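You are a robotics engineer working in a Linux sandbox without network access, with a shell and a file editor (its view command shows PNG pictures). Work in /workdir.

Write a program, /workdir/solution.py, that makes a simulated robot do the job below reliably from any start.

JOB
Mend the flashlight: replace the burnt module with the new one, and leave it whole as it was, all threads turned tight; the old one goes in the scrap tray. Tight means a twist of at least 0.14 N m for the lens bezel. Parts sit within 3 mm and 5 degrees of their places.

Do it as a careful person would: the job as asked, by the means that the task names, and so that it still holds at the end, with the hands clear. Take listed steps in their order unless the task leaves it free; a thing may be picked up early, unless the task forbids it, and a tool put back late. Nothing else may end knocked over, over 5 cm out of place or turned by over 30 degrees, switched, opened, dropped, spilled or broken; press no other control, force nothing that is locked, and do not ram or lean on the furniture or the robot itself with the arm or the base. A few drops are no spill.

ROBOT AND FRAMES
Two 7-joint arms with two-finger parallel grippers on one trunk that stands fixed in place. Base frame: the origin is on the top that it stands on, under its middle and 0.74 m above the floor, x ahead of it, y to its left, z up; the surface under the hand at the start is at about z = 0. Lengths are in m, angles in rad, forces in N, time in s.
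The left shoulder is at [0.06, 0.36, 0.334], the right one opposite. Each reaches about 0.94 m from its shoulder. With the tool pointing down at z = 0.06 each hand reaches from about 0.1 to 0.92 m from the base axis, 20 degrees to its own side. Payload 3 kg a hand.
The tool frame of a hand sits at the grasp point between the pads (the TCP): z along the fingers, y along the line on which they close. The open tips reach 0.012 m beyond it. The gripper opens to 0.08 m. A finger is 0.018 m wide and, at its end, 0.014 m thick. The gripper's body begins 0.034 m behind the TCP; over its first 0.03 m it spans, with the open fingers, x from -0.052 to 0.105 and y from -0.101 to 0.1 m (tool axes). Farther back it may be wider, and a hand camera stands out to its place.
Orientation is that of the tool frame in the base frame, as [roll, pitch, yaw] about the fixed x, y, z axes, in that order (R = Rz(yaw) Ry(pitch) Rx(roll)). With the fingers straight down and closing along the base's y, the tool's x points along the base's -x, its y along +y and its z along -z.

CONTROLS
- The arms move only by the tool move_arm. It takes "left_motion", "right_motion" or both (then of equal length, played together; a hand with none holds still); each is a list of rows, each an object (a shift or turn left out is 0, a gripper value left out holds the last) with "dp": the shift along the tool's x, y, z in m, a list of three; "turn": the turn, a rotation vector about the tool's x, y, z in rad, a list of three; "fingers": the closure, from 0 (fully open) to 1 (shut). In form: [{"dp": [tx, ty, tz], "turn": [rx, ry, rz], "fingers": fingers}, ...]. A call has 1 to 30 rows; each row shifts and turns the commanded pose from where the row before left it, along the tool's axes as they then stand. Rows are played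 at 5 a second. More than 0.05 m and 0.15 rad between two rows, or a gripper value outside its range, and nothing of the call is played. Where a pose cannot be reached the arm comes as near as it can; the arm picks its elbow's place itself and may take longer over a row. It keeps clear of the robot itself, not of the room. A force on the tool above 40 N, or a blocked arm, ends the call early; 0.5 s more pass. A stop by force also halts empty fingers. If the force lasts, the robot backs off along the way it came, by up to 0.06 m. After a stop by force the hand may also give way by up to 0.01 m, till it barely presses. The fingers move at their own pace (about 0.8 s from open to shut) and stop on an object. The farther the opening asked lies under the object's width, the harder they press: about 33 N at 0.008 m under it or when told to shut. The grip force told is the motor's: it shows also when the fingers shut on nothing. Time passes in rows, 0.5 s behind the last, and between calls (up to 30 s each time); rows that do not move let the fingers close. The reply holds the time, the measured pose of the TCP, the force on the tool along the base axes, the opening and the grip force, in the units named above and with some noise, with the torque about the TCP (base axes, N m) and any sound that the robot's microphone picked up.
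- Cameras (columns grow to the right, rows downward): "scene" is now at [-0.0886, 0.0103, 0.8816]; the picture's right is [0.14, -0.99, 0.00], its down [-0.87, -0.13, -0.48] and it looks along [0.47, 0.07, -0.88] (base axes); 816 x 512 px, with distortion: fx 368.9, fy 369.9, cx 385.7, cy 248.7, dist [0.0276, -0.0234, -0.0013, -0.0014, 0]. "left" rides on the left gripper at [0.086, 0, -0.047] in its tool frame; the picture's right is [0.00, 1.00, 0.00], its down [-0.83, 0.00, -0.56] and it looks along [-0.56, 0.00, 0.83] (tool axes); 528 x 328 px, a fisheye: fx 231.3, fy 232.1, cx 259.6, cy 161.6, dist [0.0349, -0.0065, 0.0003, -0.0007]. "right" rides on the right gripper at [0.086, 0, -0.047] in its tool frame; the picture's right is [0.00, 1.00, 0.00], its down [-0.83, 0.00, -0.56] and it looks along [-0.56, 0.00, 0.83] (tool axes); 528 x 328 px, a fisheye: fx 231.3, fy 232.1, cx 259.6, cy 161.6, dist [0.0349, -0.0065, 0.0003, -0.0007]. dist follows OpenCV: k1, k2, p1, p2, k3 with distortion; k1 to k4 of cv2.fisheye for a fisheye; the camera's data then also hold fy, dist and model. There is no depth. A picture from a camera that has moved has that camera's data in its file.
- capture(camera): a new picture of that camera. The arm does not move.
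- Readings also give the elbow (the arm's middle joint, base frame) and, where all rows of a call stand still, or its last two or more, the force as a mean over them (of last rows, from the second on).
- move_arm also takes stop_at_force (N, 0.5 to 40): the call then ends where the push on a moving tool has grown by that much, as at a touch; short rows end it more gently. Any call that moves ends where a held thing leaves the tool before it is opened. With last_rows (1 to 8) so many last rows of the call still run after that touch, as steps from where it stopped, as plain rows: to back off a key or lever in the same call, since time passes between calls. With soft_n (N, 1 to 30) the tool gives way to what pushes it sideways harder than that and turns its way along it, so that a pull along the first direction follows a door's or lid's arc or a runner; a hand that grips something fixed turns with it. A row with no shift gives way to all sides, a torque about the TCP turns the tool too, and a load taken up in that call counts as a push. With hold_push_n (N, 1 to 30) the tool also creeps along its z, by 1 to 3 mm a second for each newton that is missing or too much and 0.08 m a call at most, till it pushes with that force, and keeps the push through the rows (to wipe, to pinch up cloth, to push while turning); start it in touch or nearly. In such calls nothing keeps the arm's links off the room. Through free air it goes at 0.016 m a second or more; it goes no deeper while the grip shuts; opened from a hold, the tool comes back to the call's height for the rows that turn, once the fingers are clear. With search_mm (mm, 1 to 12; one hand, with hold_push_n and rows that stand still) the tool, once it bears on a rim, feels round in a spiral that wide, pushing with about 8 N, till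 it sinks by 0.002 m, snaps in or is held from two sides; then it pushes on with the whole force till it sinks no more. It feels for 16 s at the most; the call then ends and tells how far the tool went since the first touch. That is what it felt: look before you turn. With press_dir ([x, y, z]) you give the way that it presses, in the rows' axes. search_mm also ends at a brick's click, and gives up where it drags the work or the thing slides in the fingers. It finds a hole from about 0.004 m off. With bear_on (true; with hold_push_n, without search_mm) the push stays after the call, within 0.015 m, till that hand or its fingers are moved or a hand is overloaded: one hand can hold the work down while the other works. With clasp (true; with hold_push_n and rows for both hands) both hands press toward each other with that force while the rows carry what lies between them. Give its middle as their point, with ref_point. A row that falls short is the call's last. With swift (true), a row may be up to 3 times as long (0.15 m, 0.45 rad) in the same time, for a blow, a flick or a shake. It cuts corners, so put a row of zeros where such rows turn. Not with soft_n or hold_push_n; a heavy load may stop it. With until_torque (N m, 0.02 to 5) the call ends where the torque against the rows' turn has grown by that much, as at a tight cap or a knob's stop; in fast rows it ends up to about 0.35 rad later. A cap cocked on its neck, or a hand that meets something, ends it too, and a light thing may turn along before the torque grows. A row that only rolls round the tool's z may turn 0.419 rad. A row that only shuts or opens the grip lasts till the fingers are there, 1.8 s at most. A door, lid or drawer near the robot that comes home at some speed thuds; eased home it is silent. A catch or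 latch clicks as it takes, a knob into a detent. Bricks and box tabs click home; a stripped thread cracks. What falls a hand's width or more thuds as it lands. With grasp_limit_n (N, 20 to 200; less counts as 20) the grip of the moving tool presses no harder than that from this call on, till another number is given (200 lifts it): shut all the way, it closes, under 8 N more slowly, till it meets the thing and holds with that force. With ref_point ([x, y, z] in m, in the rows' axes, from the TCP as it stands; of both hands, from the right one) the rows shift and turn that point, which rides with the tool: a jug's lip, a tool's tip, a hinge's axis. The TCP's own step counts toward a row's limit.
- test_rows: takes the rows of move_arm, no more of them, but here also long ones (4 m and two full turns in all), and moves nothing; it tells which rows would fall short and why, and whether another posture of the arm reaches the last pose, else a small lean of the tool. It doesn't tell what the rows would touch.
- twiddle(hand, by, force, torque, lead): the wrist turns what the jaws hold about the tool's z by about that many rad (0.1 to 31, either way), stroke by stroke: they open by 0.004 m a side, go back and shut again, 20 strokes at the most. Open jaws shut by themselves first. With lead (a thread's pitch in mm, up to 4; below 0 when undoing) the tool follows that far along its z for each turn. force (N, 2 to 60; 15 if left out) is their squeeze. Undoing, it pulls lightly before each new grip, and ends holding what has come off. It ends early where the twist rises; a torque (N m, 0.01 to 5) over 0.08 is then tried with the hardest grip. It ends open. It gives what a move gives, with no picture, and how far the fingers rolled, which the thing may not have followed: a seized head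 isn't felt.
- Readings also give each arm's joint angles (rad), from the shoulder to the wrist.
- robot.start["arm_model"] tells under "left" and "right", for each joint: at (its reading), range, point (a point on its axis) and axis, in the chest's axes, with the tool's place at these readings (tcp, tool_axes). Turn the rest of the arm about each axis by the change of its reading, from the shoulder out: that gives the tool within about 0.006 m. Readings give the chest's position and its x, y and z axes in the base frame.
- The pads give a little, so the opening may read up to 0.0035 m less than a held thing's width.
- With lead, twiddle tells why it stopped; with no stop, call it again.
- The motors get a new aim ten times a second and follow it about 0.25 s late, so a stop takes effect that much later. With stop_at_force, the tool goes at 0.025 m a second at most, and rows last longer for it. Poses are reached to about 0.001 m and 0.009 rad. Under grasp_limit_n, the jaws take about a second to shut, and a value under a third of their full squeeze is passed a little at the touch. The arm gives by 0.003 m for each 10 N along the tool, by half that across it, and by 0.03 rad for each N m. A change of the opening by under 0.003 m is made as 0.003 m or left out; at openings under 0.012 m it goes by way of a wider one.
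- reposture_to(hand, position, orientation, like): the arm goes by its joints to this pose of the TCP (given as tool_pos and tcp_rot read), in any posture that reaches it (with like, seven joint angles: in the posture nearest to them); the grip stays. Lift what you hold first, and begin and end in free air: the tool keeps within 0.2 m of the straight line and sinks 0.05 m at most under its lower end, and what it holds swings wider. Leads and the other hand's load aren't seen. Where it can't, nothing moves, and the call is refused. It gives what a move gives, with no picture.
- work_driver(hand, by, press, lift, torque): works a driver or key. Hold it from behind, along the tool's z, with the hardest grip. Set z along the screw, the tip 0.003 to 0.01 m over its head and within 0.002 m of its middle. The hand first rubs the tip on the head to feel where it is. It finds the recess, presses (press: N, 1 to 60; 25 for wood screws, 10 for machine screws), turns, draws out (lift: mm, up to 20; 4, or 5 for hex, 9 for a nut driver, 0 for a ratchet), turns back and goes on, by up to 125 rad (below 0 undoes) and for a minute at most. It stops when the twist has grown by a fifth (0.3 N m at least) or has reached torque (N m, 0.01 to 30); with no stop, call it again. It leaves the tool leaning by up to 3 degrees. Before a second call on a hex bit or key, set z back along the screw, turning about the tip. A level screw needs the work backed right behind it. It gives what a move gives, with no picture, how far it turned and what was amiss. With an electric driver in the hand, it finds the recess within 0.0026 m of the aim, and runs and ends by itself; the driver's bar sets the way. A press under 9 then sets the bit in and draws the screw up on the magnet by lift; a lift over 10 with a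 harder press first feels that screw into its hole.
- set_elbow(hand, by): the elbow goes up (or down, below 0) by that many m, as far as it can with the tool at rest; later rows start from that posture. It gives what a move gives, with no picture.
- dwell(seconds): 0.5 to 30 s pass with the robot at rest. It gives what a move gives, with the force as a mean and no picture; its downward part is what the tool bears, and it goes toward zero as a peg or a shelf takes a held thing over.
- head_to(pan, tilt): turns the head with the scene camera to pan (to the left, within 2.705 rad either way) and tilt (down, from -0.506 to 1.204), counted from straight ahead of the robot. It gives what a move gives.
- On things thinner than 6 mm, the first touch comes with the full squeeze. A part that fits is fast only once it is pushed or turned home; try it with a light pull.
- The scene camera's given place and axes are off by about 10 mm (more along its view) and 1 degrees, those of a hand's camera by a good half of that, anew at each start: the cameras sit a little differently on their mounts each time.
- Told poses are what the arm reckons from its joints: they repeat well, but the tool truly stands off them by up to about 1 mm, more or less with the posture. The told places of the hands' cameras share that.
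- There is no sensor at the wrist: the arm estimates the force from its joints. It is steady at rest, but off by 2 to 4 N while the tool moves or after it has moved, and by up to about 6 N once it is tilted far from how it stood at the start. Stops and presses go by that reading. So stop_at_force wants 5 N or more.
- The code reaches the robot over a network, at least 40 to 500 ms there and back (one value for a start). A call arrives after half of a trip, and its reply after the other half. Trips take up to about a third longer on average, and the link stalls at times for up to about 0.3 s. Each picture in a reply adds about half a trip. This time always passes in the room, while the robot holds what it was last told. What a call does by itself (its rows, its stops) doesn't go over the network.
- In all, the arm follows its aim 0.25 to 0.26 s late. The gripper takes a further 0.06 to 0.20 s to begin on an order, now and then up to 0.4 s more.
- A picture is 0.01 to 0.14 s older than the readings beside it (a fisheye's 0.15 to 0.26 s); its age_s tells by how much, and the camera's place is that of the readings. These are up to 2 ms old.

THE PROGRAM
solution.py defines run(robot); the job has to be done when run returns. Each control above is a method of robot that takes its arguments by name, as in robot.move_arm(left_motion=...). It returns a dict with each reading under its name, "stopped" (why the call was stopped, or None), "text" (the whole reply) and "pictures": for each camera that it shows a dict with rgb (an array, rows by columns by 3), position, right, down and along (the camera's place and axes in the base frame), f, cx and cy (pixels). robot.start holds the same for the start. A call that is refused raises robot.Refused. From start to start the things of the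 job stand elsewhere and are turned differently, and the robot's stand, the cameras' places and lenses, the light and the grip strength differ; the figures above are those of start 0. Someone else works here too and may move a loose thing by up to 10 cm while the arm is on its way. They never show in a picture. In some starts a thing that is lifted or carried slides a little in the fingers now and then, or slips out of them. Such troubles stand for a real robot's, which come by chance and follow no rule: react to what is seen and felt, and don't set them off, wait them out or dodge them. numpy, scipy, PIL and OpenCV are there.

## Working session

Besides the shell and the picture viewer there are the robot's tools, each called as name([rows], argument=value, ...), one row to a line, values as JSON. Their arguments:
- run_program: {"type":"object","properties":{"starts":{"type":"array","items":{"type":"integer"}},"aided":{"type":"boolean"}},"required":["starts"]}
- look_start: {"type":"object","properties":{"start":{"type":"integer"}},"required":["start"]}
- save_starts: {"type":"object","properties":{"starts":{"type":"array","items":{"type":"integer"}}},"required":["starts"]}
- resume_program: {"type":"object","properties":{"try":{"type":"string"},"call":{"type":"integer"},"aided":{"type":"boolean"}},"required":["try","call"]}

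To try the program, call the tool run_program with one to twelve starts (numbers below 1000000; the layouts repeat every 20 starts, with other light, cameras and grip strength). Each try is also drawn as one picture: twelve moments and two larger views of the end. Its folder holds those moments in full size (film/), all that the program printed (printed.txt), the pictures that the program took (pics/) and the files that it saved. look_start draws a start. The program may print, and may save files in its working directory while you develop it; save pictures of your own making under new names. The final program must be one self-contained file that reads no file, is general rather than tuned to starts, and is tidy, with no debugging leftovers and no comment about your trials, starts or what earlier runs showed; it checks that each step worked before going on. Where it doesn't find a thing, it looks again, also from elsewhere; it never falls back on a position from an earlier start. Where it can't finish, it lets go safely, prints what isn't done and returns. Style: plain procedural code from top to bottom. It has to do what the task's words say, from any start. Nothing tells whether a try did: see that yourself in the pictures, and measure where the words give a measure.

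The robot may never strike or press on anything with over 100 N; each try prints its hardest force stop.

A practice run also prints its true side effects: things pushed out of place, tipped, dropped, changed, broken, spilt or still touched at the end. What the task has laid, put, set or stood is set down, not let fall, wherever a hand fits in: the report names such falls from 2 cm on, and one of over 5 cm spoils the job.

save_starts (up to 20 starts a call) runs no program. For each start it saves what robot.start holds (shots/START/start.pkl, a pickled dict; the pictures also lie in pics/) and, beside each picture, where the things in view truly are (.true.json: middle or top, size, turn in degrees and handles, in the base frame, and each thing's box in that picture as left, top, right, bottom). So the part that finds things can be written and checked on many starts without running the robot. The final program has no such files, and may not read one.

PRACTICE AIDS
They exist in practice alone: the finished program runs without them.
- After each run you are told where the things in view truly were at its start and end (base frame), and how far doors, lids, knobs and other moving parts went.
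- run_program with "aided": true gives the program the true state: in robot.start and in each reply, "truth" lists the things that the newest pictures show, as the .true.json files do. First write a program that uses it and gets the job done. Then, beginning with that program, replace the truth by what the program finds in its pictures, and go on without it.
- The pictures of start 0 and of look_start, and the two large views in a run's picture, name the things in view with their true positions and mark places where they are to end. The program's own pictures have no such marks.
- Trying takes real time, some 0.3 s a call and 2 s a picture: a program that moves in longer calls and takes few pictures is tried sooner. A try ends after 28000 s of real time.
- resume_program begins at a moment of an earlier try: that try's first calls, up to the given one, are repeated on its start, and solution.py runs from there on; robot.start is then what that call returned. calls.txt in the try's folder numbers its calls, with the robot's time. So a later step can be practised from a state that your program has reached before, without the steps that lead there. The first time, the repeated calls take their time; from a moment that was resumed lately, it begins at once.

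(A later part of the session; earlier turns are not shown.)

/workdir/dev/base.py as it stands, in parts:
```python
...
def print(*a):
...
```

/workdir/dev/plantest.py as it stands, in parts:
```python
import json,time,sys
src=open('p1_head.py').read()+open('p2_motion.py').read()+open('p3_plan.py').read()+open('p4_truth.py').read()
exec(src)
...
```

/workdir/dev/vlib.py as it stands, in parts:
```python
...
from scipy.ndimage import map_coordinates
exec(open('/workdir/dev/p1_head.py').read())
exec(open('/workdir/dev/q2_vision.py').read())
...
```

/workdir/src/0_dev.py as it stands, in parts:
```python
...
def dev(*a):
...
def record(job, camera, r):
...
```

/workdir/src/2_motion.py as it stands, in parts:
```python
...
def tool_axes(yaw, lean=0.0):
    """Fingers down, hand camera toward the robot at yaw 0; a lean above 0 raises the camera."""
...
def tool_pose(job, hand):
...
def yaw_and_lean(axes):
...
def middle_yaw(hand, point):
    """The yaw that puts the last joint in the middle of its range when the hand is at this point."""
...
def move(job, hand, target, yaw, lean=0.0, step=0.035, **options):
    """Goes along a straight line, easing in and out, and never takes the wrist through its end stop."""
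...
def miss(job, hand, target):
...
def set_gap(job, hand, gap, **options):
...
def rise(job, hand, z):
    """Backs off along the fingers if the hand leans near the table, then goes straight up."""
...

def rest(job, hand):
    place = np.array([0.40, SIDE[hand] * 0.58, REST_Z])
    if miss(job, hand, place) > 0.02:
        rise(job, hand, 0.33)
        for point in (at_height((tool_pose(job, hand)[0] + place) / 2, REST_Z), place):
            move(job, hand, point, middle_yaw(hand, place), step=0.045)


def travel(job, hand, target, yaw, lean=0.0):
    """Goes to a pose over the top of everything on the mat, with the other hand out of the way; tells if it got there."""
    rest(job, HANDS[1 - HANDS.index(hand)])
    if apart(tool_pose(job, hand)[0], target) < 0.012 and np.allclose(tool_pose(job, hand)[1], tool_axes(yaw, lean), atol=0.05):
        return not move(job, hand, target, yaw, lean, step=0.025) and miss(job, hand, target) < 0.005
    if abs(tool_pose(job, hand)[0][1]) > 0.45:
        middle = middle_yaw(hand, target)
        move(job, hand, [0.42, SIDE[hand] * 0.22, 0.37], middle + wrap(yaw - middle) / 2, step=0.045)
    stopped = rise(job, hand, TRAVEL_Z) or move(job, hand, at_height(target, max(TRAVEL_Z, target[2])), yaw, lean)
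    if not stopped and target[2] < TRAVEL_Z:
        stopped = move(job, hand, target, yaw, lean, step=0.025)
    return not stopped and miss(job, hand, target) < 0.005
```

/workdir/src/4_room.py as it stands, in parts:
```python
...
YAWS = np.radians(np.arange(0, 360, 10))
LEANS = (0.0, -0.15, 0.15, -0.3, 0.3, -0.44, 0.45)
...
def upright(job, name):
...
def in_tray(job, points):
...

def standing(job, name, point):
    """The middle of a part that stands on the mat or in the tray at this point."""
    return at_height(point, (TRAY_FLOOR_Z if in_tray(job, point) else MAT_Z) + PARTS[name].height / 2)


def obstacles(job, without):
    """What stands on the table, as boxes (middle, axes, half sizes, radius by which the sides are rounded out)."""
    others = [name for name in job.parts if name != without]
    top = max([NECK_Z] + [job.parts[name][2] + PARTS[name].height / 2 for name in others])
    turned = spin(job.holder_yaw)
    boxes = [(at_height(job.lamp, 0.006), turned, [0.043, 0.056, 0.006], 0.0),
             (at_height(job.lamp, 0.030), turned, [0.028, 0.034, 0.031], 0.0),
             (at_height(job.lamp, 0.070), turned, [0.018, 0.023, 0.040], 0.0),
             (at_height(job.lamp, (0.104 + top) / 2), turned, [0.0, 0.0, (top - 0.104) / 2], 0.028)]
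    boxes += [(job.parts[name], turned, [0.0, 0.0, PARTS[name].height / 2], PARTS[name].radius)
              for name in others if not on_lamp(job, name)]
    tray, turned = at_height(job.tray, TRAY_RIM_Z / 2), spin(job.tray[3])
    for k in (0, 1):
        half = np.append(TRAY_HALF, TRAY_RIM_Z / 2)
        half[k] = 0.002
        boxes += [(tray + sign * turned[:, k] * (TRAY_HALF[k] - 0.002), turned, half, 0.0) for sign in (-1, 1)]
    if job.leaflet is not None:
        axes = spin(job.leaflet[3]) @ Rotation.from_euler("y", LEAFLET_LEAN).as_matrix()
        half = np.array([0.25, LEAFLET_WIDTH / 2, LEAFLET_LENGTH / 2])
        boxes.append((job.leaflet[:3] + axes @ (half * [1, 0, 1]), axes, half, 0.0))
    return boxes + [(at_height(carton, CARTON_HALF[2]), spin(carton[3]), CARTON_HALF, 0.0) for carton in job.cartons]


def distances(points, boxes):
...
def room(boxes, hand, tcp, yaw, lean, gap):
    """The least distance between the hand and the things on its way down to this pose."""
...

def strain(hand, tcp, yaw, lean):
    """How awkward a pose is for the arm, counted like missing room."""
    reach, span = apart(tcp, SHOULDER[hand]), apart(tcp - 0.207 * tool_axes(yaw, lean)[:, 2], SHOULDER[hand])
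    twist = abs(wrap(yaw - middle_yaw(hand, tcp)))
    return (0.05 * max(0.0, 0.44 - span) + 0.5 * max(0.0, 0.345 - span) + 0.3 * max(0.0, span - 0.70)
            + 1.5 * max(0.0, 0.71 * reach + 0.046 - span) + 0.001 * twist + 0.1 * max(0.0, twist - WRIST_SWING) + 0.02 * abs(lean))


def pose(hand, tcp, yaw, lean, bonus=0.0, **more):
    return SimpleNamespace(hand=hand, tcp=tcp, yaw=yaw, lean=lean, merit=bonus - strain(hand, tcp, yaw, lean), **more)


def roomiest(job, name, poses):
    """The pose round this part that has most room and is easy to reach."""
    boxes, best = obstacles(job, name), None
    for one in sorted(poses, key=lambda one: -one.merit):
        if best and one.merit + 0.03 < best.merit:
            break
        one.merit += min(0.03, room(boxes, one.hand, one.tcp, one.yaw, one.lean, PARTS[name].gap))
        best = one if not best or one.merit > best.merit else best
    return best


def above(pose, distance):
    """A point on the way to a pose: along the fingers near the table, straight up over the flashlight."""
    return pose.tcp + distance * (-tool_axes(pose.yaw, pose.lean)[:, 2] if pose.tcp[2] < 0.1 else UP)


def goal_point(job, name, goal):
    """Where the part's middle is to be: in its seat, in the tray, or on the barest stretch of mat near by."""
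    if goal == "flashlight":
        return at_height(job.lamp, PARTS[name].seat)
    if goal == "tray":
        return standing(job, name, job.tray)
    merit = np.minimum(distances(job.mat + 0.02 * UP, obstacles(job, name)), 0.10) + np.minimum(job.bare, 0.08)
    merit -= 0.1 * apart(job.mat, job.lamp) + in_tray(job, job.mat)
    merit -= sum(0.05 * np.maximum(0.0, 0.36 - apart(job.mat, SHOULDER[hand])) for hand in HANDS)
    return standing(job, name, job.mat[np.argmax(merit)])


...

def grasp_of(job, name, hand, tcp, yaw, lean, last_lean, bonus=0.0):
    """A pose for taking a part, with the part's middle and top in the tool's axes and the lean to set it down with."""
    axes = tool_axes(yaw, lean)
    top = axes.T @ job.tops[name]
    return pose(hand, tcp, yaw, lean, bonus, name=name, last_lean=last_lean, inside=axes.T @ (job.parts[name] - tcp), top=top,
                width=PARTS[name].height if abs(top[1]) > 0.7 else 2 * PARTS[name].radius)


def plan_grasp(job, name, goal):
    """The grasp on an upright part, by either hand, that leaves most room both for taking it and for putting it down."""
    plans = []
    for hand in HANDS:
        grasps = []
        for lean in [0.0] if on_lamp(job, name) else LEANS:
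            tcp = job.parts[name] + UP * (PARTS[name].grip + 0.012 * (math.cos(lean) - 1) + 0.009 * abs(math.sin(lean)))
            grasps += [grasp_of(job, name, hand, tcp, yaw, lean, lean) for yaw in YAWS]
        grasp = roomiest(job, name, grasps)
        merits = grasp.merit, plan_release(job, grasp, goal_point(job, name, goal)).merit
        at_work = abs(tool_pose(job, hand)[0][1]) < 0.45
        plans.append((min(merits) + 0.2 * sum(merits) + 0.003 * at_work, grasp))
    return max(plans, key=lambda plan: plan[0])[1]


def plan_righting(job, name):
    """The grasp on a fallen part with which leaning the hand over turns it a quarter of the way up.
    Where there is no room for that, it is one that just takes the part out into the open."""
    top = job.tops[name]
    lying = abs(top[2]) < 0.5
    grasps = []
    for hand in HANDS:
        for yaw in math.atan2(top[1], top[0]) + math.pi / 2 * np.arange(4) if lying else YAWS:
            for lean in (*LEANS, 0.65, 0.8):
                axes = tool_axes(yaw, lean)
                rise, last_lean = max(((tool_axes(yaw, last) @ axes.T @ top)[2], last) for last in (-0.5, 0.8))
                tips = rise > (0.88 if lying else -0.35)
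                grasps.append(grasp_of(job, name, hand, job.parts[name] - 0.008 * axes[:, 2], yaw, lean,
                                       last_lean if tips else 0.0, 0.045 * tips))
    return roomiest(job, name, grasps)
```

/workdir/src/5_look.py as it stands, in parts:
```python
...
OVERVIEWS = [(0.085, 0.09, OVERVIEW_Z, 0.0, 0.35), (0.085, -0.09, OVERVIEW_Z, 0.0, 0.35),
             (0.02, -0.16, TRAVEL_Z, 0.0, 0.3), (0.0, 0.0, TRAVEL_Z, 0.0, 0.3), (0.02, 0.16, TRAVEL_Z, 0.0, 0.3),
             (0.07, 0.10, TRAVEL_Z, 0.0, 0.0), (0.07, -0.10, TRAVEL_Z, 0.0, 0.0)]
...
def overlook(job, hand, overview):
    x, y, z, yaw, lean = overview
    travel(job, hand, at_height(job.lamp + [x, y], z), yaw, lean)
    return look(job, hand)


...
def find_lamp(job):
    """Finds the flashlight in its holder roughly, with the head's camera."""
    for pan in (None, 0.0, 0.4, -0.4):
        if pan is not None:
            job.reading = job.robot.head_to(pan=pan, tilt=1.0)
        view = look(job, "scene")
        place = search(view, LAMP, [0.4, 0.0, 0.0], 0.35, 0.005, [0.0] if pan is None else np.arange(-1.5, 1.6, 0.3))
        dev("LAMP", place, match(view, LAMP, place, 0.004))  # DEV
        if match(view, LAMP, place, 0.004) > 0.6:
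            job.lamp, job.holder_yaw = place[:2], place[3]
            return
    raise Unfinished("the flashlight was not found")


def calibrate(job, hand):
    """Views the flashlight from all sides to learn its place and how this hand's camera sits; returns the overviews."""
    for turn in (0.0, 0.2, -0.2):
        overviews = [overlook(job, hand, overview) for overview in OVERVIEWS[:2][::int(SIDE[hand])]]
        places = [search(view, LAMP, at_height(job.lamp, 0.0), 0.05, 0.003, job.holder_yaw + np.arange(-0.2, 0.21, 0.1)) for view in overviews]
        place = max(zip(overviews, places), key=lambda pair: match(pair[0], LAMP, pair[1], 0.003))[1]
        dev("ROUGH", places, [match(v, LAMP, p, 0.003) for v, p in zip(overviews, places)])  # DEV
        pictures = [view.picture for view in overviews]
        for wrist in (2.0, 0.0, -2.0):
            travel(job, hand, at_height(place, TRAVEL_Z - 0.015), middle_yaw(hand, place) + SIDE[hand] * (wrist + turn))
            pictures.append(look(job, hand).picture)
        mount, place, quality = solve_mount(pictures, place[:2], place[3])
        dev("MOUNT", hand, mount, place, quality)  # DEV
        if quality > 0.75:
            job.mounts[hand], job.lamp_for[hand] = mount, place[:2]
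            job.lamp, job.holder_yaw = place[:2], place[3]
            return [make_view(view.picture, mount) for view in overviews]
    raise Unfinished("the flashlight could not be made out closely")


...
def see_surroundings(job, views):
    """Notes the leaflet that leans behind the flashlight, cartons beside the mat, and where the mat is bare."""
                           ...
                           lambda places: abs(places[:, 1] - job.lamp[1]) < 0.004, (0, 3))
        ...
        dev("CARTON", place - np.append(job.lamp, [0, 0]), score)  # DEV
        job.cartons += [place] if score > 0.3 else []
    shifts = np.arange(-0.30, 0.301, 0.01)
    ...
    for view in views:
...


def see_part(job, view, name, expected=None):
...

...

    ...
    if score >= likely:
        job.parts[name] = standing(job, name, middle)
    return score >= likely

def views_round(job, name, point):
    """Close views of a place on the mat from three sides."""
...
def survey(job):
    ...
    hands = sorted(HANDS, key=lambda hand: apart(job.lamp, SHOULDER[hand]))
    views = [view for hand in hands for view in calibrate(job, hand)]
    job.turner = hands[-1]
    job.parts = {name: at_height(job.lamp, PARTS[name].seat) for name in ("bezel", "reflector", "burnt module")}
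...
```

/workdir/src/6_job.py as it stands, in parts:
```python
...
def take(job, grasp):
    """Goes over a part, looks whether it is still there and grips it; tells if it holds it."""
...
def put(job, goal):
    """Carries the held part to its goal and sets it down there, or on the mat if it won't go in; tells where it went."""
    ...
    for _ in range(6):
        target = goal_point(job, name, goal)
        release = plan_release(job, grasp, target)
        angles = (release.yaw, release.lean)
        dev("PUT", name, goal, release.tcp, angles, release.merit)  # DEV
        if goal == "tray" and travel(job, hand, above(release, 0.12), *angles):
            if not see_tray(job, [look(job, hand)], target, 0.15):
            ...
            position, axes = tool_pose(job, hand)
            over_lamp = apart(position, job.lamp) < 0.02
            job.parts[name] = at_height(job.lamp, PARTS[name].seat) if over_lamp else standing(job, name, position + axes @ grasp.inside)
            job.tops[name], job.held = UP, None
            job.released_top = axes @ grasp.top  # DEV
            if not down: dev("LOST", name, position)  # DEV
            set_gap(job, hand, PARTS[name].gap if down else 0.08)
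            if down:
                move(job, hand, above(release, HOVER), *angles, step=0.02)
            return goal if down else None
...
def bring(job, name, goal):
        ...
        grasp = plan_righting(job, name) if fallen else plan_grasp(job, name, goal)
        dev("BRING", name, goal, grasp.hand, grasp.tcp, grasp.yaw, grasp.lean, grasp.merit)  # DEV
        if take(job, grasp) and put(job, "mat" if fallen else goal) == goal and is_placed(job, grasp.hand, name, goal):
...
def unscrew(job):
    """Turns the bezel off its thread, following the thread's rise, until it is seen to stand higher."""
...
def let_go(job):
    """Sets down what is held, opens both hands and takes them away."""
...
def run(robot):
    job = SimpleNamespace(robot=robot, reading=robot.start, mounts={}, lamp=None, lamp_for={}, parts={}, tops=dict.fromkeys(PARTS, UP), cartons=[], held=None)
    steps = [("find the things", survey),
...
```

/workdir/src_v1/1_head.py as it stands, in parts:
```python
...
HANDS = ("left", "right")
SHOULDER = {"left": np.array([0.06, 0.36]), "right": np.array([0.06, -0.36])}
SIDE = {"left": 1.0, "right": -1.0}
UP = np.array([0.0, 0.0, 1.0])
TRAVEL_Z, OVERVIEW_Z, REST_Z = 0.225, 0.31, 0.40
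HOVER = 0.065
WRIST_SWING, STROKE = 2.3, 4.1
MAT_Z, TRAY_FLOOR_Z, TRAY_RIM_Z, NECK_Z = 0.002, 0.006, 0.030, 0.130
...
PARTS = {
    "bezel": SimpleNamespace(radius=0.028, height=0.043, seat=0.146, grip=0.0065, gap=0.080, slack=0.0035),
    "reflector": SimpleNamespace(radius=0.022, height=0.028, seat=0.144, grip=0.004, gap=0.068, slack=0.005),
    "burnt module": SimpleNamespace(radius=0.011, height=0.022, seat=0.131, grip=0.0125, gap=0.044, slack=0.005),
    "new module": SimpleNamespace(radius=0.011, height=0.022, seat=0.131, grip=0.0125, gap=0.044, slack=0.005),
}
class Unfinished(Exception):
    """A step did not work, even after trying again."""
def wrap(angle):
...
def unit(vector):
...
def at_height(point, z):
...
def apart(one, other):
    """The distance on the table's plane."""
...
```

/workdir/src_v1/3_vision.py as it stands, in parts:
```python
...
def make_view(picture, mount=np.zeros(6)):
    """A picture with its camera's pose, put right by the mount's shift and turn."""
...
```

View /workdir/my/s1.png

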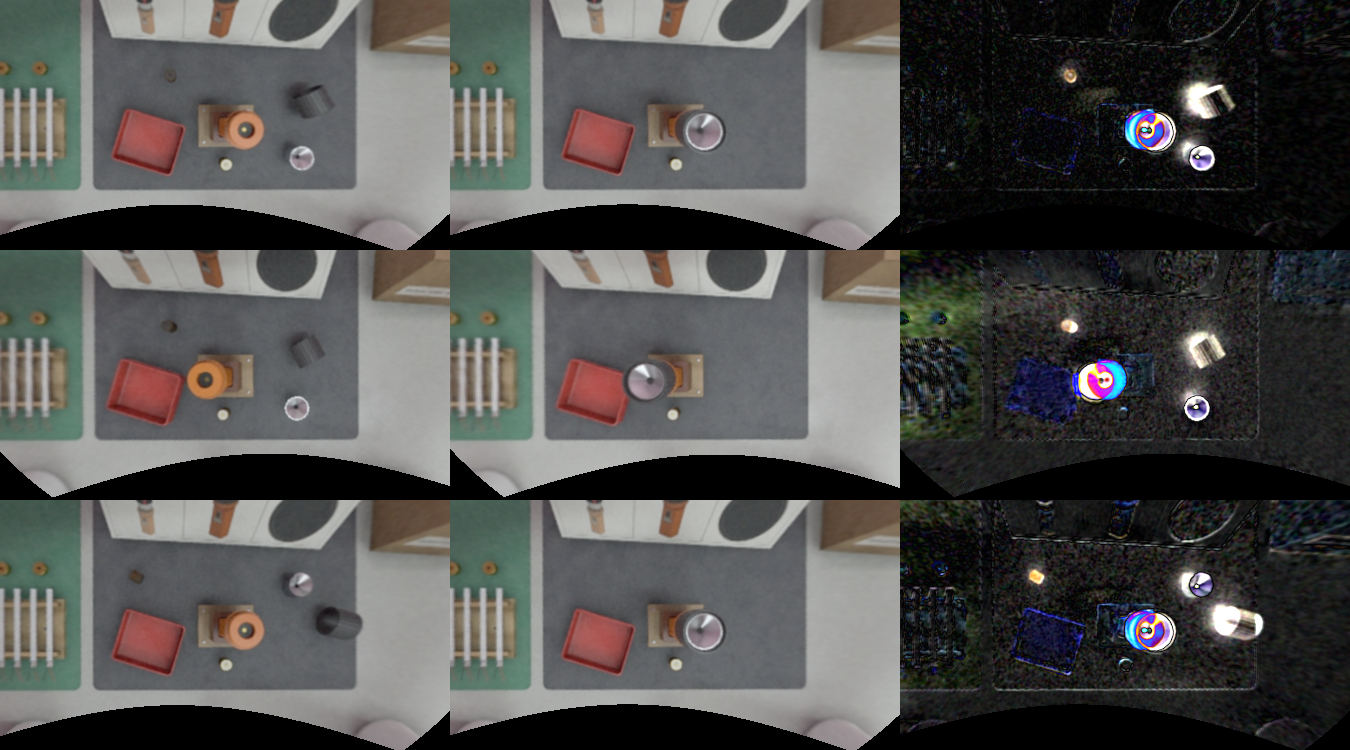

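```bash
cd /workdir/src && python3 - <<'E'
import re
def sub(f,a,b):
    s=open(f).read(); assert s.count(a)==1,(f,a,s.count(a)); open(f,'w').write(s.replace(a,b))
def between(f,a,b,new):
    s=open(f).read(); i=s.index(a); j=s.index(b,i) if b else len(s); open(f,'w').write(s[:i]+new+s[j:])

sub('1_head.py','SIDE = {"left": 1.0, "right": -1.0}\n','SIDE = {"left": 1.0, "right": -1.0}\nOTHER = {"left": "right", "right": "left"}\n')
between('2_motion.py','def rest(job, hand):','def travel(','''def rest(job, hand):
    place = np.array([0.40, SIDE[hand] * 0.58, REST_Z])
    for _ in range(4):
        if miss(job, hand, place) < 0.02:
            return
        rise(job, hand, 0.33)
        position, axes = tool_pose(job, hand)
        if position[2] < 0.3:
            dev("STUCK", hand, position)  # DEV
            move(job, hand, position + 0.04 * UP, yaw_and_lean(axes)[0], stop_at_force=10)
        if position[2] > TRAVEL_Z - 0.01:
            for point in (at_height((position + place) / 2, REST_Z), place):
                move(job, hand, point, middle_yaw(hand, place), step=0.045)
    if miss(job, hand, place) > 0.02:
        raise Unfinished(f"the {hand} hand could not be taken out of the way")


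''')
sub('2_motion.py','rest(job, HANDS[1 - HANDS.index(hand)])','rest(job, OTHER[hand])')

between('4_room.py','def standing(','def obstacles(','''def resting(job, name, point, top=UP):
    """The middle of a part that bears on the mat or the tray's floor at this point, with its top this way."""
    depth = PARTS[name].height / 2 * abs(top[2]) + PARTS[name].radius * np.linalg.norm(top[:2])
    return at_height(point, (TRAY_FLOOR_Z if in_tray(job, point) else MAT_Z) + depth)


''')
between('4_room.py','def strain(','def pose(','''def strain(hand, tcp, yaw, lean):
    """How awkward a pose is for the arm, counted like missing room."""
    wrist = tcp - 0.207 * tool_axes(yaw, lean)[:, 2]
    reach, span = apart(tcp, SHOULDER[hand]), apart(wrist, SHOULDER[hand])
    twist = abs(wrap(yaw - middle_yaw(hand, tcp)))
    excesses = [(0.05, 0.44 - span), (0.5, 0.345 - span), (0.3, span - 0.70),        # elbow folded or stretched
                (1.5, 0.71 * reach + 0.046 - span),                                  # fingers pointing too far outward
                (0.5, apart(wrist, tcp) ** 2 - (span - reach) ** 2 - 0.0),           # placeholder
                (0.5, 0.22 + 0.1 * abs(lean) - apart(wrist, SHOULDER[OTHER[hand]])),  # wrist near the other shoulder
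                (0.001, twist), (0.1, twist - WRIST_SWING), (0.02, abs(lean))]
    return sum(weight * max(0.0, excess) for weight, excess in excesses)


''')
sub('4_room.py','''                (0.5, apart(wrist, tcp) ** 2 - (span - reach) ** 2 - 0.0),           # placeholder
''','''                (1.0, apart(wrist, tcp) - max(0.0, span - reach) - 0.095),            # a strong lean that is not outward
''')
between('4_room.py','def roomiest(','def above(','''def roomiest(job, name, poses):
    """The pose round this part that has most room and is easy to reach."""
    boxes, best = obstacles(job, name), None
    for one in sorted(poses, key=lambda one: -one.merit):
        if best and one.merit + 0.03 < best.merit:
            break
        one.room = room(boxes, one.hand, one.tcp, one.yaw, one.lean, PARTS[name].gap)
        one.merit += min(0.03, one.room) + 5 * min(0.0, one.room)
        best = one if not best or one.merit > best.merit else best
    return best


''')
between('4_room.py','def goal_point(','def grasp_of(','''def peaks(points, merits, count, spacing):
    """The best points that keep their distance from each other, with their merits."""
    for _ in range(count):
        best = np.argmax(merits)
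        yield points[best], merits[best]
        merits = np.where(apart(points, points[best]) < spacing, -np.inf, merits)


def plan_release(job, grasp, goal):
    """The pose that sets the part down: in its seat, in the tray, or on a bare stretch of mat near by."""
    name, lean = grasp.name, grasp.last_lean
    top = tool_axes(0.0, lean) @ grasp.top
    if goal == "flashlight":
        middles = [(at_height(job.lamp, PARTS[name].seat), 0.0)]
    elif goal == "tray":
        middles = [(resting(job, name, job.tray, top), 0.0)]
    else:
        merits = np.minimum(distances(job.mat + 0.02 * UP, obstacles(job, name)), 0.10) + np.minimum(job.bare, 0.08)
        merits -= 0.1 * apart(job.mat, job.lamp) + in_tray(job, job.mat)
        merits -= sum(0.05 * np.maximum(0.0, 0.36 - apart(job.mat, SHOULDER[hand])) for hand in HANDS)
        middles = [(resting(job, name, point, top), 0.4 * merit) for point, merit in peaks(job.mat, merits - merits.max(), 12, 0.05)]
    return roomiest(job, name, [pose(grasp.hand, middle - tool_axes(yaw, lean) @ grasp.inside, yaw, lean, bonus, middle=middle)
                                for middle, bonus in middles for yaw in YAWS])


''')
sub('4_room.py','plan_release(job, grasp, goal_point(job, name, goal)).merit','plan_release(job, grasp, goal).merit')
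between('4_room.py','def plan_righting(','\0' if 0 else None,'''def plan_righting(job, name):
    """The grasp on a fallen part with which leaning the hand over turns it a quarter of the way up.
    Where there is no room for that, it is one that just takes the part out into the open."""
    top = job.tops[name]
    lying = abs(top[2]) < 0.5
    most = 0.66 if lying else 0.8
    grasps = []
    for hand in HANDS:
        for yaw in math.atan2(top[1], top[0]) + math.pi / 2 * np.arange(4) if lying else YAWS:
            for lean, last_lean in [(-0.44, most), (most, -0.44), *zip(LEANS, LEANS)]:
                axes = tool_axes(yaw, lean)
                gain = (tool_axes(yaw, last_lean) @ axes.T @ top)[2] - top[2]
                if gain > 0.5 or lean == last_lean:
                    grasps.append(grasp_of(job, name, hand, job.parts[name] - 0.008 * axes[:, 2], yaw, lean, last_lean, 0.06 * gain))
    return roomiest(job, name, grasps)


''')
sub('5_look.py','job.parts[name] = standing(job, name, middle)','job.parts[name], job.tops[name] = resting(job, name, middle), UP')
sub('5_look.py','job.lamp + [x, y]','job.middle + [x, y]')
sub('5_look.py','''            job.lamp, job.holder_yaw = place[:2], place[3]
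            return
''','''            job.middle, job.lamp, job.holder_yaw = place[:2], place[:2], place[3]
            return
''')
sub('5_look.py','''for overview in OVERVIEWS[:2][::int(SIDE[hand])]]''','''for overview in OVERVIEWS[:2]]''')
sub('5_look.py','''            return [make_view(view.picture, mount) for view in overviews]
''','''            job.first_views[hand] = [make_view(view.picture, mount) for view in overviews]
            return
''')
sub('5_look.py','how this hand\'s camera sits; returns the overviews.','how this hand\'s camera sits.')
sub('5_look.py','''    views = [view for hand in hands for view in calibrate(job, hand)]
''','''    for hand in hands:
        calibrate(job, hand)
    views = [view for hand in hands for view in job.first_views[hand]]
''')
sub('5_look.py','if score > 0.3 else []','if score > 0.4 else []')
sub('6_job.py','''        target = goal_point(job, name, goal)
        release = plan_release(job, grasp, target)
        angles = (release.yaw, release.lean)
        dev("PUT", name, goal, release.tcp, angles, release.merit)  # DEV
''','''        release = plan_release(job, grasp, goal)
        target, angles = release.middle, (release.yaw, release.lean)
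        dev("PUT", name, goal, release.tcp, np.array(angles), release.room, release.merit)  # DEV
''')
sub('6_job.py','''            over_lamp = apart(position, job.lamp) < 0.02
            job.parts[name] = at_height(job.lamp, PARTS[name].seat) if over_lamp else standing(job, name, position + axes @ grasp.inside)
            job.tops[name], job.held = UP, None
            job.released_top = axes @ grasp.top  # DEV
''','''            top = axes @ grasp.top
            job.held, job.tops[name] = None, unit(top * ([0, 0, 1] if abs(top[2]) > 0.6 else [1, 1, 0]))
            job.parts[name] = (at_height(job.lamp, PARTS[name].seat) if apart(position, job.lamp) < 0.02
                               else resting(job, name, position + axes @ grasp.inside, job.tops[name]))
''')
sub('6_job.py','grasp.lean, grasp.merit)  # DEV','grasp.lean, grasp.last_lean, grasp.room, grasp.merit)  # DEV')
sub('6_job.py','mounts={}, lamp=None,','mounts={}, first_views={}, lamp=None,')
E
cat > x_drop.py <<'E'


def look(job, camera):
    reply = job.robot.capture(camera=camera)
    record(job, camera, reply)
    job.truth = reply["truth"]
    return make_view(reply["pictures"][camera], job.mounts.get(camera, np.zeros(6)))
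def true_of(job, name):
    return next((t for t in job.truth if t["name"] == {"bezel": "lens bezel"}.get(name, name)), None)
def see_part(job, view, name, expected=None):
    t = true_of(job, name)
    if t:
        job.parts[name] = np.array(t["centre"])
        if t["tilt"] < 30: job.tops[name] = UP
        elif t["tilt"] > 150: job.tops[name] = -UP
        else:
            a = math.radians(t["yaw"] + 90); top = np.array([math.cos(a), math.sin(a), 0.0])
            job.tops[name] = top if top @ job.tops[name] >= 0 else -top
    return bool(t)
def run(robot):
    job = SimpleNamespace(robot=robot, reading=robot.start, mounts={}, first_views={}, lamp=None, lamp_for={}, parts={}, tops=dict.fromkeys(PARTS, UP), cartons=[], held=None)
    survey(job); unscrew(job)
    for name in ("bezel", "reflector", "burnt module"):
        try:
            bring(job, name, "mat")
        except Unfinished as e:
            print(e); return
    rng = np.random.default_rng()
    for name in PARTS:
        job.step = (name, "turn")
        try:
            job.tops[name] = -UP
            grasp = plan_righting(job, name)
            if not take(job, grasp): continue
            hand = grasp.hand
            grasp.last_lean = 0.3
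            release = plan_release(job, grasp, "mat")
            travel(job, hand, release.tcp + 0.07 * UP, release.yaw, rng.uniform(0.1, 0.5))
            set_gap(job, hand, 0.08); job.held = None
            robot.dwell(seconds=4)
            for k in range(5):
                job.step = (name, "data")
                seen = [see_part(job, overlook(job, hand, ov), name) for ov in OVERVIEWS[:2]]
                dev("LIES", name, true_of(job, name))
                if not any(seen) or apart(job.parts[name], job.lamp) > 0.31: break
                views_round(job, name, job.parts[name] + rng.normal(0, 0.008, 3))
                see_part(job, None, name)
                if upright(job, name): break
                job.step = (name, "turn")
                grasp = plan_righting(job, name); hand = grasp.hand
                dev("RIGHT", name, k, grasp.hand, grasp.tcp, grasp.yaw, grasp.lean, grasp.last_lean, grasp.room, grasp.merit)
                if grasp.room < -0.01: break
                if take(job, grasp): put(job, "mat")
        except Unfinished as e:
            print(e); break
    let_go(job)
E
sed -n '/^def strain/,/^def pose/p' 4_room.py; ./build.sh x_drop.py
```

```text
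def strain(hand, tcp, yaw, lean):
    """How awkward a pose is for the arm, counted like missing room."""
    wrist = tcp - 0.207 * tool_axes(yaw, lean)[:, 2]
    reach, span = apart(tcp, SHOULDER[hand]), apart(wrist, SHOULDER[hand])
    twist = abs(wrap(yaw - middle_yaw(hand, tcp)))
    excesses = [(0.05, 0.44 - span), (0.5, 0.345 - span), (0.3, span - 0.70),        # elbow folded or stretched
                (1.5, 0.71 * reach + 0.046 - span),                                  # fingers pointing too far outward
                (1.0, apart(wrist, tcp) - max(0.0, span - reach) - 0.095),            # a strong lean that is not outward
                (0.5, 0.22 + 0.1 * abs(lean) - apart(wrist, SHOULDER[OTHER[hand]])),  # wrist near the other shoulder
                (0.001, twist), (0.1, twist - WRIST_SWING), (0.02, abs(lean))]
    return sum(weight * max(0.0, excess) for weight, excess in excesses)


def pose(hand, tcp, yaw, lean, bonus=0.0, **more):
1005 ../solution.py
```

run_program(starts=[4,22,33], aided=true)

```text
start 4: the program ran to its end; ended at 567 s after 286 calls; force stops 0; side effects: none; picture: runs/022_start4/film.png
truly, at the start (base frame, m): new module middle [0.235, -0.133, 0.013], turned 133.0 degrees; reflector middle [0.325, -0.13, 0.144], turned -90.0 degrees; lens bezel middle [0.325, -0.13, 0.142], turned -90.0 degrees; burnt module middle [0.325, -0.13, 0.131], turned -90.0 degrees; scrap tray top [0.392, 0.034, 0.006], turned -102.0 degrees; flashlight leaflet middle [0.597, -0.146, 0.135], turned -97.0 degrees; flashlight middle [0.325, -0.13, 0.071], turned -90.0 degrees; carton of reflectors middle [0.59, -0.535, 0.075], turned -94.0 degrees; brass thumb nut middle [0.44, 0.24, 0.009], turned -90.0 degrees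; scrap tray middle [0.392, 0.034, 0.016], turned -102.0 degrees; brass thumb nut middle [0.44, 0.315, 0.009], turned -90.0 degrees; short led strip middle [0.31, 0.212, 0.027], turned 180.0 degrees
truly, at the end (base frame, m):

start 22: the program ran to its end; ended at 531 s after 273 calls; force stops 0; side effects: lamp module burnt was dropped, not set down; picture: runs/022_start22/film.png
truly, at the start (base frame, m): new module middle [0.235, 0.075, 0.013], turned 137.0 degrees; reflector middle [0.325, 0.07, 0.144], turned -90.0 degrees; lens bezel middle [0.325, 0.07, 0.142], turned -90.0 degrees; burnt module middle [0.325, 0.07, 0.131], turned -90.0 degrees; scrap tray top [0.403, -0.079, 0.006], turned -113.0 degrees; carton of reflectors middle [0.59, -0.335, 0.075], turned -94.0 degrees; flashlight leaflet middle [0.624, 0.053, 0.135], turned -87.0 degrees; brass thumb nut middle [0.44, 0.44, 0.009], turned -90.0 degrees; short led strip middle [0.31, 0.412, 0.027], turned 180.0 degrees; flashlight middle [0.325, 0.07, 0.071], turned -90.0 degrees; short led strip middle [0.31, 0.443, 0.027], turned 180.0 degrees; short led strip middle [0.31, 0.474, 0.027], turned 180.0 degrees; brass thumb nut middle [0.44, 0.515, 0.009], turned -90.0 degrees; short led strip middle [0.31, 0.505, 0.027], turned 180.0 degrees; scrap tray middle [0.403, -0.079, 0.016], turned -113.0 degrees; short led strip middle [0.31, 0.536, 0.027], turned 180.0 degrees
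truly, at the end (base frame, m): new module middle [0.267, -0.081, 0.013], turned -122.0 degrees; reflector middle [0.435, 0.269, 0.016], turned -79.0 degrees; lens bezel middle [0.304, 0.21, 0.023], turned 159.0 degrees; burnt module middle [0.436, 0.153, 0.013], turned -109.0 degrees; scrap tray top [0.403, -0.079, 0.006], turned -113.0 degrees; red work lamp middle [0.365, -0.57, 0.028], turned -90.0 degrees; short led strip middle [0.31, 0.536, 0.027], turned 180.0 degrees; yellow work lamp middle [0.365, -0.675, 0.028], turned -90.0 degrees; short led strip middle [0.31, 0.505, 0.027], turned 180.0 degrees; pressure bar middle [0.365, 0.592, 0.009], turned 0.0 degrees; brass thumb nut middle [0.44, 0.515, 0.009], turned -90.0 degrees; short led strip middle [0.31, 0.474, 0.027], turned 180.0 degrees; short led strip middle [0.31, 0.443, 0.027], turned 180.0 degrees; brass thumb nut middle [0.44, 0.44, 0.009], turned -90.0 degrees; short led strip middle [0.31, 0.412, 0.027], turned 180.0 degrees; jig leaflet middle [0.634, 0.79, 0.135], turned -90.0 degrees

start 33: the program ran to its end; ended at 1444 s after 616 calls; force stops 0; side effects: none; picture: runs/022_start33/film.png
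truly, at the start (base frame, m): new module middle [0.25, -0.028, 0.013], turned 96.0 degrees; reflector middle [0.325, -0.03, 0.144], turned -90.0 degrees; lens bezel middle [0.325, -0.03, 0.142], turned -90.0 degrees; scrap tray top [0.294, 0.122, 0.006], turned -107.0 degrees; carton of reflectors middle [0.59, -0.435, 0.075], turned -94.0 degrees; flashlight leaflet middle [0.588, -0.017, 0.135], turned -93.0 degrees; brass thumb nut middle [0.44, 0.34, 0.009], turned -90.0 degrees
truly, at the end (base frame, m): new module middle [0.264, -0.14, 0.013], turned -104.0 degrees; reflector middle [0.412, 0.084, 0.016], turned -165.0 degrees; lens bezel middle [0.329, -0.192, 0.023], turned -24.0 degrees; burnt module middle [0.416, -0.14, 0.013], turned -100.0 degrees; scrap tray top [0.294, 0.122, 0.006], turned -107.0 degrees; red work lamp middle [0.365, -0.67, 0.028], turned -90.0 degrees; carton of reflectors middle [0.59, -0.435, 0.075], turned -94.0 degrees; pressure bar middle [0.365, 0.492, 0.009], turned 0.0 degrees; jig leaflet middle [0.634, 0.69, 0.135], turned -90.0 degrees; short led strip middle [0.309, 0.436, 0.027], turned 180.0 degrees; yellow work lamp middle [0.365, -0.775, 0.028], turned -90.0 degrees; short led strip middle [0.309, 0.405, 0.027], turned 180.0 degrees; brass thumb nut middle [0.44, 0.415, 0.009], turned -90.0 degrees; short led strip middle [0.309, 0.374, 0.027], turned 180.0 degrees
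```

```bash
cd /workdir && for r in runs/022*; do echo == $r; cat $r/printed.txt | tail -3; grep -E '^(RIGHT|PUT|MISSED|LOST|AWAY|LIES|STUCK|MOVED|LOOK)|NOTE' $r/log.txt | sed -e "s/'size.*'yaw'/yaw/; s/'foot.*//; s/{'name'.*'centre'://; s/.*NOTE/NOTE/" | cut -c1-130 | uniq; done
```

```text
== runs/022_start22
PUT bezel mat [0.3046 0.2303 0.03  ] [2.2689 0.    ] 0.0333 0.0284
PUT reflector mat [0.4246 0.2003 0.02  ] [0.3491 0.    ] 0.0279 0.0265
PUT burnt module mat [ 0.2646 -0.0697  0.0255] [1.7453 0.    ] 0.0295 0.025
LIES bezel  [0.304, 0.21, 0.023], yaw: 159.0, 'tilt': 0, 
LIES reflector  [0.435, 0.269, 0.016], yaw: -79.0, 'tilt': 0, 
LIES burnt module  [0.436, 0.153, 0.013], yaw: -109.0, 'tilt': 0, 
LIES new module  [0.267, -0.081, 0.013], yaw: -122.0, 'tilt': 0, 
== runs/022_start33
PUT bezel mat [ 0.3259 -0.1902  0.03  ] [4.0143 0.    ] 0.03 0.0291
PUT reflector mat [0.4259 0.0798 0.02  ] [0. 0.] 0.032 0.0286
PUT burnt module mat [ 0.4159 -0.1402  0.0255] [6.1087 0.    ] 0.0291 0.0275
LIES bezel  [0.308, -0.21, 0.03], yaw: -20.0, 'tilt': 90, 
RIGHT bezel 0 right [ 0.3097 -0.2054  0.0363] 1.2217 0.66 -0.44 0.0177 0.0559
PUT bezel mat [ 0.3192 -0.1908  0.0411] [ 2.9671 -0.44  ] 0.0302 0.0165
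LIES bezel  [0.329, -0.194, 0.023], yaw: 138.0, 'tilt': 180, 
RIGHT bezel 1 left [ 0.3268 -0.1914  0.0302] 5.4105 -0.44 0.8 0.0194 0.0501
PUT bezel mat [ 0.2712 -0.1922  0.041 ] [5.9341 0.8   ] 0.031 0.0111
LIES bezel  [0.275, -0.199, 0.03], yaw: -112.0, 'tilt': 90, 
RIGHT bezel 2 left [ 0.2718 -0.1977  0.0372] 5.8992 -0.44 0.66 0.0264 0.0548
PUT bezel mat [ 0.3207 -0.1911  0.0402] [6.1087 0.66  ] 0.0308 0.0151
LIES bezel  [0.329, -0.192, 0.023], yaw: -24.0, 'tilt': 0, 
LIES reflector  [0.463, 0.112, 0.024], yaw: -50.0, 'tilt': 90, 
RIGHT reflector 0 left [0.4603 0.1098 0.0312] 3.8397 0.45 0.45 0.0054 -0.0047
PUT reflector mat [0.4293 0.0798 0.0312] [0.   0.45] 0.024 0.0136
LIES reflector  [0.428, 0.083, 0.024], yaw: 90.0, 'tilt': 90, 
RIGHT reflector 1 right [0.4246 0.083  0.0312] 6.2832 -0.44 0.66 -0.0004 0.0404
PUT reflector mat [0.4242 0.0844 0.0308] [1.9199 0.66  ] 0.0143 0.0009
LIES reflector  [0.412, 0.084, 0.016], yaw: -165.0, 'tilt': 0, 
LIES burnt module  [0.387, -0.139, 0.013], yaw: 90.0, 'tilt': 90, 
RIGHT burnt module 0 right [ 0.3905 -0.139   0.0202] 6.2832 0.45 0.45 0.0326 0.0196
PUT burnt module mat [0.4326 0.181  0.0202] [2.7925 0.45  ] 0.0222 0.0076
LIES burnt module  [0.436, 0.179, 0.013], yaw: -110.0, 'tilt': 90, 
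RIGHT burnt module 1 left [0.436 0.179 0.021] -0.3491 0.0 0.0 0.025 0.023
PUT burnt module mat [ 0.4159 -0.1402  0.021 ] [6.1087 0.    ] 0.0275 0.0259
LIES burnt module  [0.417, -0.14, 0.013], yaw: -100.0, 'tilt': 90, 
RIGHT burnt module 2 left [ 0.417 -0.14   0.021] -0.1745 0.0 0.0 0.0277 0.0262
PUT burnt module mat [ 0.4159 -0.1402  0.021 ] [6.1087 0.    ] 0.0275 0.0259
LIES burnt module  [0.416, -0.139, 0.013], yaw: -100.0, 'tilt': 90, 
RIGHT burnt module 3 left [ 0.416 -0.139  0.021] -0.1745 0.0 0.0 0.0284 0.0268
PUT burnt module mat [ 0.4159 -0.1402  0.021 ] [6.1087 0.    ] 0.0275 0.0259
LIES burnt module  [0.415, -0.139, 0.013], yaw: -100.0, 'tilt': 90, 
RIGHT burnt module 4 left [ 0.415 -0.139  0.021] -0.1745 0.0 0.0 0.0276 0.026
PUT burnt module mat [ 0.4159 -0.1402  0.021 ] [6.1087 0.    ] 0.0275 0.0259
LIES new module  [0.264, -0.14, 0.013], yaw: -104.0, 'tilt': 0, 
== runs/022_start4
PUT bezel mat [ 0.2751 -0.2912  0.03  ] [4.0143 0.    ] 0.0321 0.0278
PUT reflector mat [ 0.3951 -0.2812  0.02  ] [5.5851 0.    ] 0.0285 0.0203
PUT burnt module mat [0.2551 0.0688 0.0255] [4.5379 0.    ] 0.03 0.0255
LIES bezel  [0.242, -0.294, 0.023], yaw: 10.0, 'tilt': 0, 
NOTE ["left hand out of reach, approached as far as the arm can: row 7 (row 7: the arm would meet the robot's body; short by 0.01 
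NOTE ['left hand out of reach, approached as far as the arm can: row 5 (row 5: the arm would meet the other arm; short by 0.0 m an
NOTE ['left hand out of reach, approached as far as the arm can: row 2 (row 2: the arm would meet the other arm; short by 0.006 m 
NOTE ['the left forearm leant on something, up to 19 N']
NOTE ['the left forearm leant on something, up to 30 N']
NOTE ['the left forearm leant on something, up to 11 N']
NOTE ['the left forearm leant on something, up to 17 N']
LIES reflector  [0.399, -0.304, 0.016], yaw: 161.0, 'tilt': 0, 
LIES burnt module  [0.25, 0.077, 0.013], yaw: -159.0, 'tilt': 90, 
RIGHT burnt module 0 right [0.2512 0.0738 0.0202] 1.9373 -0.44 0.66 0.0094 0.0529
PUT burnt module mat [0.2514 0.022  0.0231] [2.4435 0.66  ] 0.0226 0.0002
LIES burnt module None
LIES new module None
```

```bash
cd /workdir && grep -n -B3 -A1 -E 'NOTE' runs/022_start4/log.txt | sed -e 's/ Mz.* w / w /; s/NOTE.*approached as far as the arm can//' | cut -c1-210 | head -40; tail -32 runs/022_start4/log.txt | sed -e 's/ Mz.* w / w /' | cut -c1-150
```

```text
176-   mv l 287.4 [0.4288, -0.2045, 0.3103] F [0.5, -0.6, 0.1] w 0.0798 q [1.1, 0.6, -0.3, 1.3, 0.4, 1.5, 0.8]  
177-   mv l 294.0 [0.2824, -0.2708, 0.2437] F [-0.1, 1.7, 0.5] w 0.0798 q [1.1, 0.4, 0.2, 1.7, -0.2, 1.0, -1.9]  
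178-   mv l 296.4 [0.2407, -0.2889, 0.2251] F [0.7, -0.5, -1.6] w 0.0798 q [1.0, 0.5, 0.3, 1.7, -0.2, 1.0, -2.7]  
179:   mv l 299.2 [0.2415, -0.2901, 0.1166] F [2.0, -0.1, 1.2] w 0.0798 q [0.7, 0.8, 0.7, 1.7, -0.6, 0.9, -2.4]  : row 7 (row 7: the arm would meet the robot's body; short by 0.01 m and 0.0 rad)"]
180-  pic left views_round/run new  [0.235, -0.133, 0.013] 0 | refl [0.395, -0.28, 0.016] 0 | lens [0.242, -0.294, 0.023] 0 | burn [0.255, 0.069, 0.013] 0
--
183-   mv l 308.4 [0.2402, -0.2895, 0.1004] F [0.4, -1.5, 0.6] w 0.0798 q [0.8, 0.8, 0.6, 1.7, -0.6, 0.9, -0.5]  
184-  pic left views_round/run new  [0.235, -0.133, 0.013] 0 | refl [0.395, -0.28, 0.016] 0 | lens [0.242, -0.294, 0.023] 0 | burn [0.255, 0.069, 0.013] 0
185-   mv l 310.6 [0.2405, -0.2888, 0.2254] F [0.9, 0.3, -1.2] w 0.0798 q [0.7, 0.6, 0.7, 1.7, -0.5, 1.0, -0.5]  
186:   mv l 312.4 [0.2404, -0.2892, 0.2251] F [1.8, -0.6, -0.7] w 0.0798 q [0.7, 0.6, 0.7, 1.7, -0.4, 1.0, -0.2]  : row 5 (row 5: the arm would meet the other arm; short by 0.0 m and 0.122 rad)']
187:   mv l 313.4 [0.2404, -0.2892, 0.225] F [1.8, -0.6, -0.6] w 0.0798 q [0.7, 0.6, 0.7, 1.7, -0.4, 1.0, -0.2]  : row 2 (row 2: the arm would meet the other arm; short by 0.006 m and 0.087 rad)']
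188-  pic left views_round/run new  [0.235, -0.133, 0.013] 0 | refl [0.395, -0.28, 0.016] 0 | lens [0.242, -0.294, 0.023] 0 | burn [0.255, 0.069, 0.013] 0
--
190-   mv l 318.8 [0.3679, -0.2641, 0.224] F [1.8, -0.1, 1.2] w 0.0676 q [0.9, 0.4, 0.2, 1.9, -0.7, 0.6, 1.1]  
191-   mv l 321.0 [0.3681, -0.2647, 0.0823] F [2.8, -1.5, -0.3] w 0.0676 q [1.0, 0.7, 0.1, 1.8, -0.9, 0.4, 1.3]  
192-   mv l 322.1 [0.3776, -0.2696, 0.0593] F [2.7, 1.3, 1.0] w 0.0676 q [1.0, 0.8, 0.1, 1.8, -0.9, 0.4, 1.3]  
193:   mv l 324.7 [0.3913, -0.2796, 0.026] F [2.9, -0.2, 0.7] w 0.0676 q [1.0, 0.9, 0.1, 1.7, -0.9, 0.3, 1.3]  NOTE ['the left forearm leant on something, up to 19 N']
194:   mv l 325.7 [0.3926, -0.2803, 0.0254] F [3.4, -0.3, 0.9] w 0.0676 q [1.0, 0.9, 0.1, 1.6, -0.9, 0.3, 1.3] STOP stopped in row 1 (left hand): the arm was blocked (forearm on something outside); the comm NOT
195:   mv l 326.5 [0.3917, -0.2794, 0.0257] F [2.9, 0.0, 1.0] w 0.0676 q [1.0, 0.9, 0.1, 1.7, -0.9, 0.3, 1.3]  NOTE ['the left forearm leant on something, up to 11 N']
196:   mv l 328.2 [0.3914, -0.2799, 0.0258] F [3.2, 1.3, 2.1] w 0.0429 q [1.0, 0.9, 0.1, 1.6, -0.9, 0.3, 1.3]  NOTE ['the left forearm leant on something, up to 17 N']
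197:   mv l 330.2 [0.3656, -0.2631, 0.0879] F [1.4, 2.0, -0.4] w 0.0429 q [1.0, 0.7, 0.1, 1.8, -0.9, 0.4, 1.3]  NOTE ['the left forearm leant on something, up to 17 N']
198-   mv l 332.4 [0.3657, -0.2638, 0.2248] F [0.1, -0.3, -2.9] w 0.0429 q [0.9, 0.4, 0.2, 1.9, -0.7, 0.6, 1.1]  
   mv r 497.4 [0.2199, 0.0482, 0.2252] F [0.9, -1.1, -1.4] w 0.0433 q [0.7, 0.0, 0.7, 2.3, -0.6, 1.2, -0.7]  
   mv r 503.1 [0.4303, -0.0256, 0.3107] F [-1.0, -1.2, -0.3] w 0.0433 q [0.3, 0.0, 0.3, 2.0, 0.2, 1.3, 0.6]  
  pic right overlook/run 
   mv r 505.5 [0.4291, -0.2054, 0.3095] F [-0.2, -1.1, 0.2] w 0.0433 q [0.2, -0.2, 0.1, 2.3, 0.1, 1.4, 0.3]  
  pic right overlook/run 
LIES burnt module None
   mv l 507.1 [0.3988, 0.5791, 0.4005] F [1.4, 0.2, 0.4] w 0.0441 q [-0.0, -0.5, -0.4, 2.4, -0.2, 1.3, -0.6]  
   mv r 507.9 [0.4296, -0.2047, 0.3307] F [0.2, -0.6, 0.4] w 0.0433 q [0.2, -0.2, 0.1, 2.3, 0.1, 1.4, 0.3]  
   mv r 510.0 [0.4135, -0.393, 0.3997] F [-0.2, -0.2, -1.3] w 0.0433 q [0.1, -0.7, -0.1, 2.5, -0.1, 1.3, -0.2]  
   mv r 512.0 [0.4015, -0.5798, 0.4001] F [0.0, -0.5, -1.4] w 0.0433 q [-0.1, -0.5, -0.4, 2.4, -0.2, 1.3, -0.6]  
   mv l 515.9 [0.4198, 0.2209, 0.3697] F [0.9, 0.3, 1.2] w 0.0441 q [0.5, -0.5, -0.1, 2.5, -0.1, 1.2, -1.0]  
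   mv l 519.4 [0.2141, -0.1093, 0.2269] F [0.8, 1.8, -0.6] w 0.0441 q [0.3, -0.2, 1.0, 2.7, -0.1, 0.2, 0.6]  
   mv l 521.9 [0.2156, -0.1095, 0.0786] F [3.8, -0.4, 1.5] w 0.0441 q [-1.2, -0.5, 2.5, 2.6, -0.3, -0.2, 0.8]  
   mv l 523.0 [0.222, -0.1173, 0.0564] F [1.1, 1.4, 1.4] w 0.0441 q [-1.3, -0.5, 2.5, 2.6, -0.3, -0.3, 0.8]  
   mv l 525.6 [0.2332, -0.1304, 0.0201] F [2.7, 1.1, -0.2] w 0.0441 q [-1.4, -0.7, 2.6, 2.5, -0.3, -0.3, 0.8]  
   mv l 526.8 [0.2327, -0.1304, 0.02] F [1.8, 0.4, -0.7] w 0.0209 q [-1.4, -0.7, 2.6, 2.5, -0.3, -0.3, 0.8]  
   mv l 529.3 [0.2113, -0.105, 0.0904] F [1.3, 0.8, -1.0] w 0.0205 q [-1.2, -0.4, 2.4, 2.6, -0.3, -0.2, 0.8]  
   mv l 532.4 [0.2121, -0.1056, 0.2251] F [1.6, 1.2, 0.1] w 0.0205 q [0.4, -0.2, 0.9, 2.7, -0.2, 0.2, 0.6]  
   mv l 538.6 [0.2534, -0.0415, 0.2249] F [-0.3, 1.3, -1.3] w 0.0205 q [0.8, -0.2, 0.4, 2.6, -0.4, 0.6, -1.7]  
   mv l 540.8 [0.2523, -0.0403, 0.0947] F [1.0, -0.5, -0.7] w 0.0205 q [0.7, 0.2, 0.4, 2.6, -1.0, 0.4, -1.1]  
   mv l 542.2 [0.2524, -0.0401, 0.0947] F [1.0, -0.6, -0.6] w 0.0802 q [0.7, 0.2, 0.4, 2.6, -1.0, 0.4, -1.1]  
   mv l 549.1 [0.2521, -0.041, 0.2252] F [0.6, 1.1, 0.4] w 0.0802 q [0.8, -0.2, 0.4, 2.6, -0.4, 0.6, -1.7]  
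   mv l 555.5 [0.4297, -0.0242, 0.3105] F [-0.5, 1.4, -1.6] w 0.0802 q [0.5, 0.1, 0.3, 1.9, 0.2, 1.3, 0.7]  
  pic left overlook/run 
   mv l 558.0 [0.4295, -0.2051, 0.3097] F [1.5, 0.5, 0.2] w 0.0802 q [0.7, 0.6, 0.3, 1.3, 0.1, 1.5, 1.0]  
  pic left overlook/run 
LIES new module None
   mv l 559.0 [0.4296, -0.2049, 0.3097] F [1.6, 0.5, 0.0] w 0.0802 q [0.7, 0.6, 0.3, 1.3, 0.1, 1.5, 1.0]  
   mv l 559.8 [0.4296, -0.2045, 0.3301] F [-0.4, -1.4, -0.8] w 0.0802 q [0.7, 0.6, 0.3, 1.3, 0.1, 1.5, 1.0]  
   mv l 562.6 [0.4163, 0.1874, 0.4007] F [1.9, -0.3, 1.0] w 0.0802 q [0.4, -0.5, 0.0, 2.4, 0.0, 1.3, 0.2]  
   mv l 565.5 [0.4016, 0.5806, 0.4] F [1.6, 1.1, 0.3] w 0.0802 q [0.1, -0.6, -0.6, 2.4, -0.3, 1.3, -0.5]  
   mv r 566.7 [0.4014, -0.5791, 0.4001] F [-0.2, -0.6, -1.2] w 0.0794 q [-0.1, -0.5, -0.4, 2.4, -0.2, 1.3, -0.6]  
```

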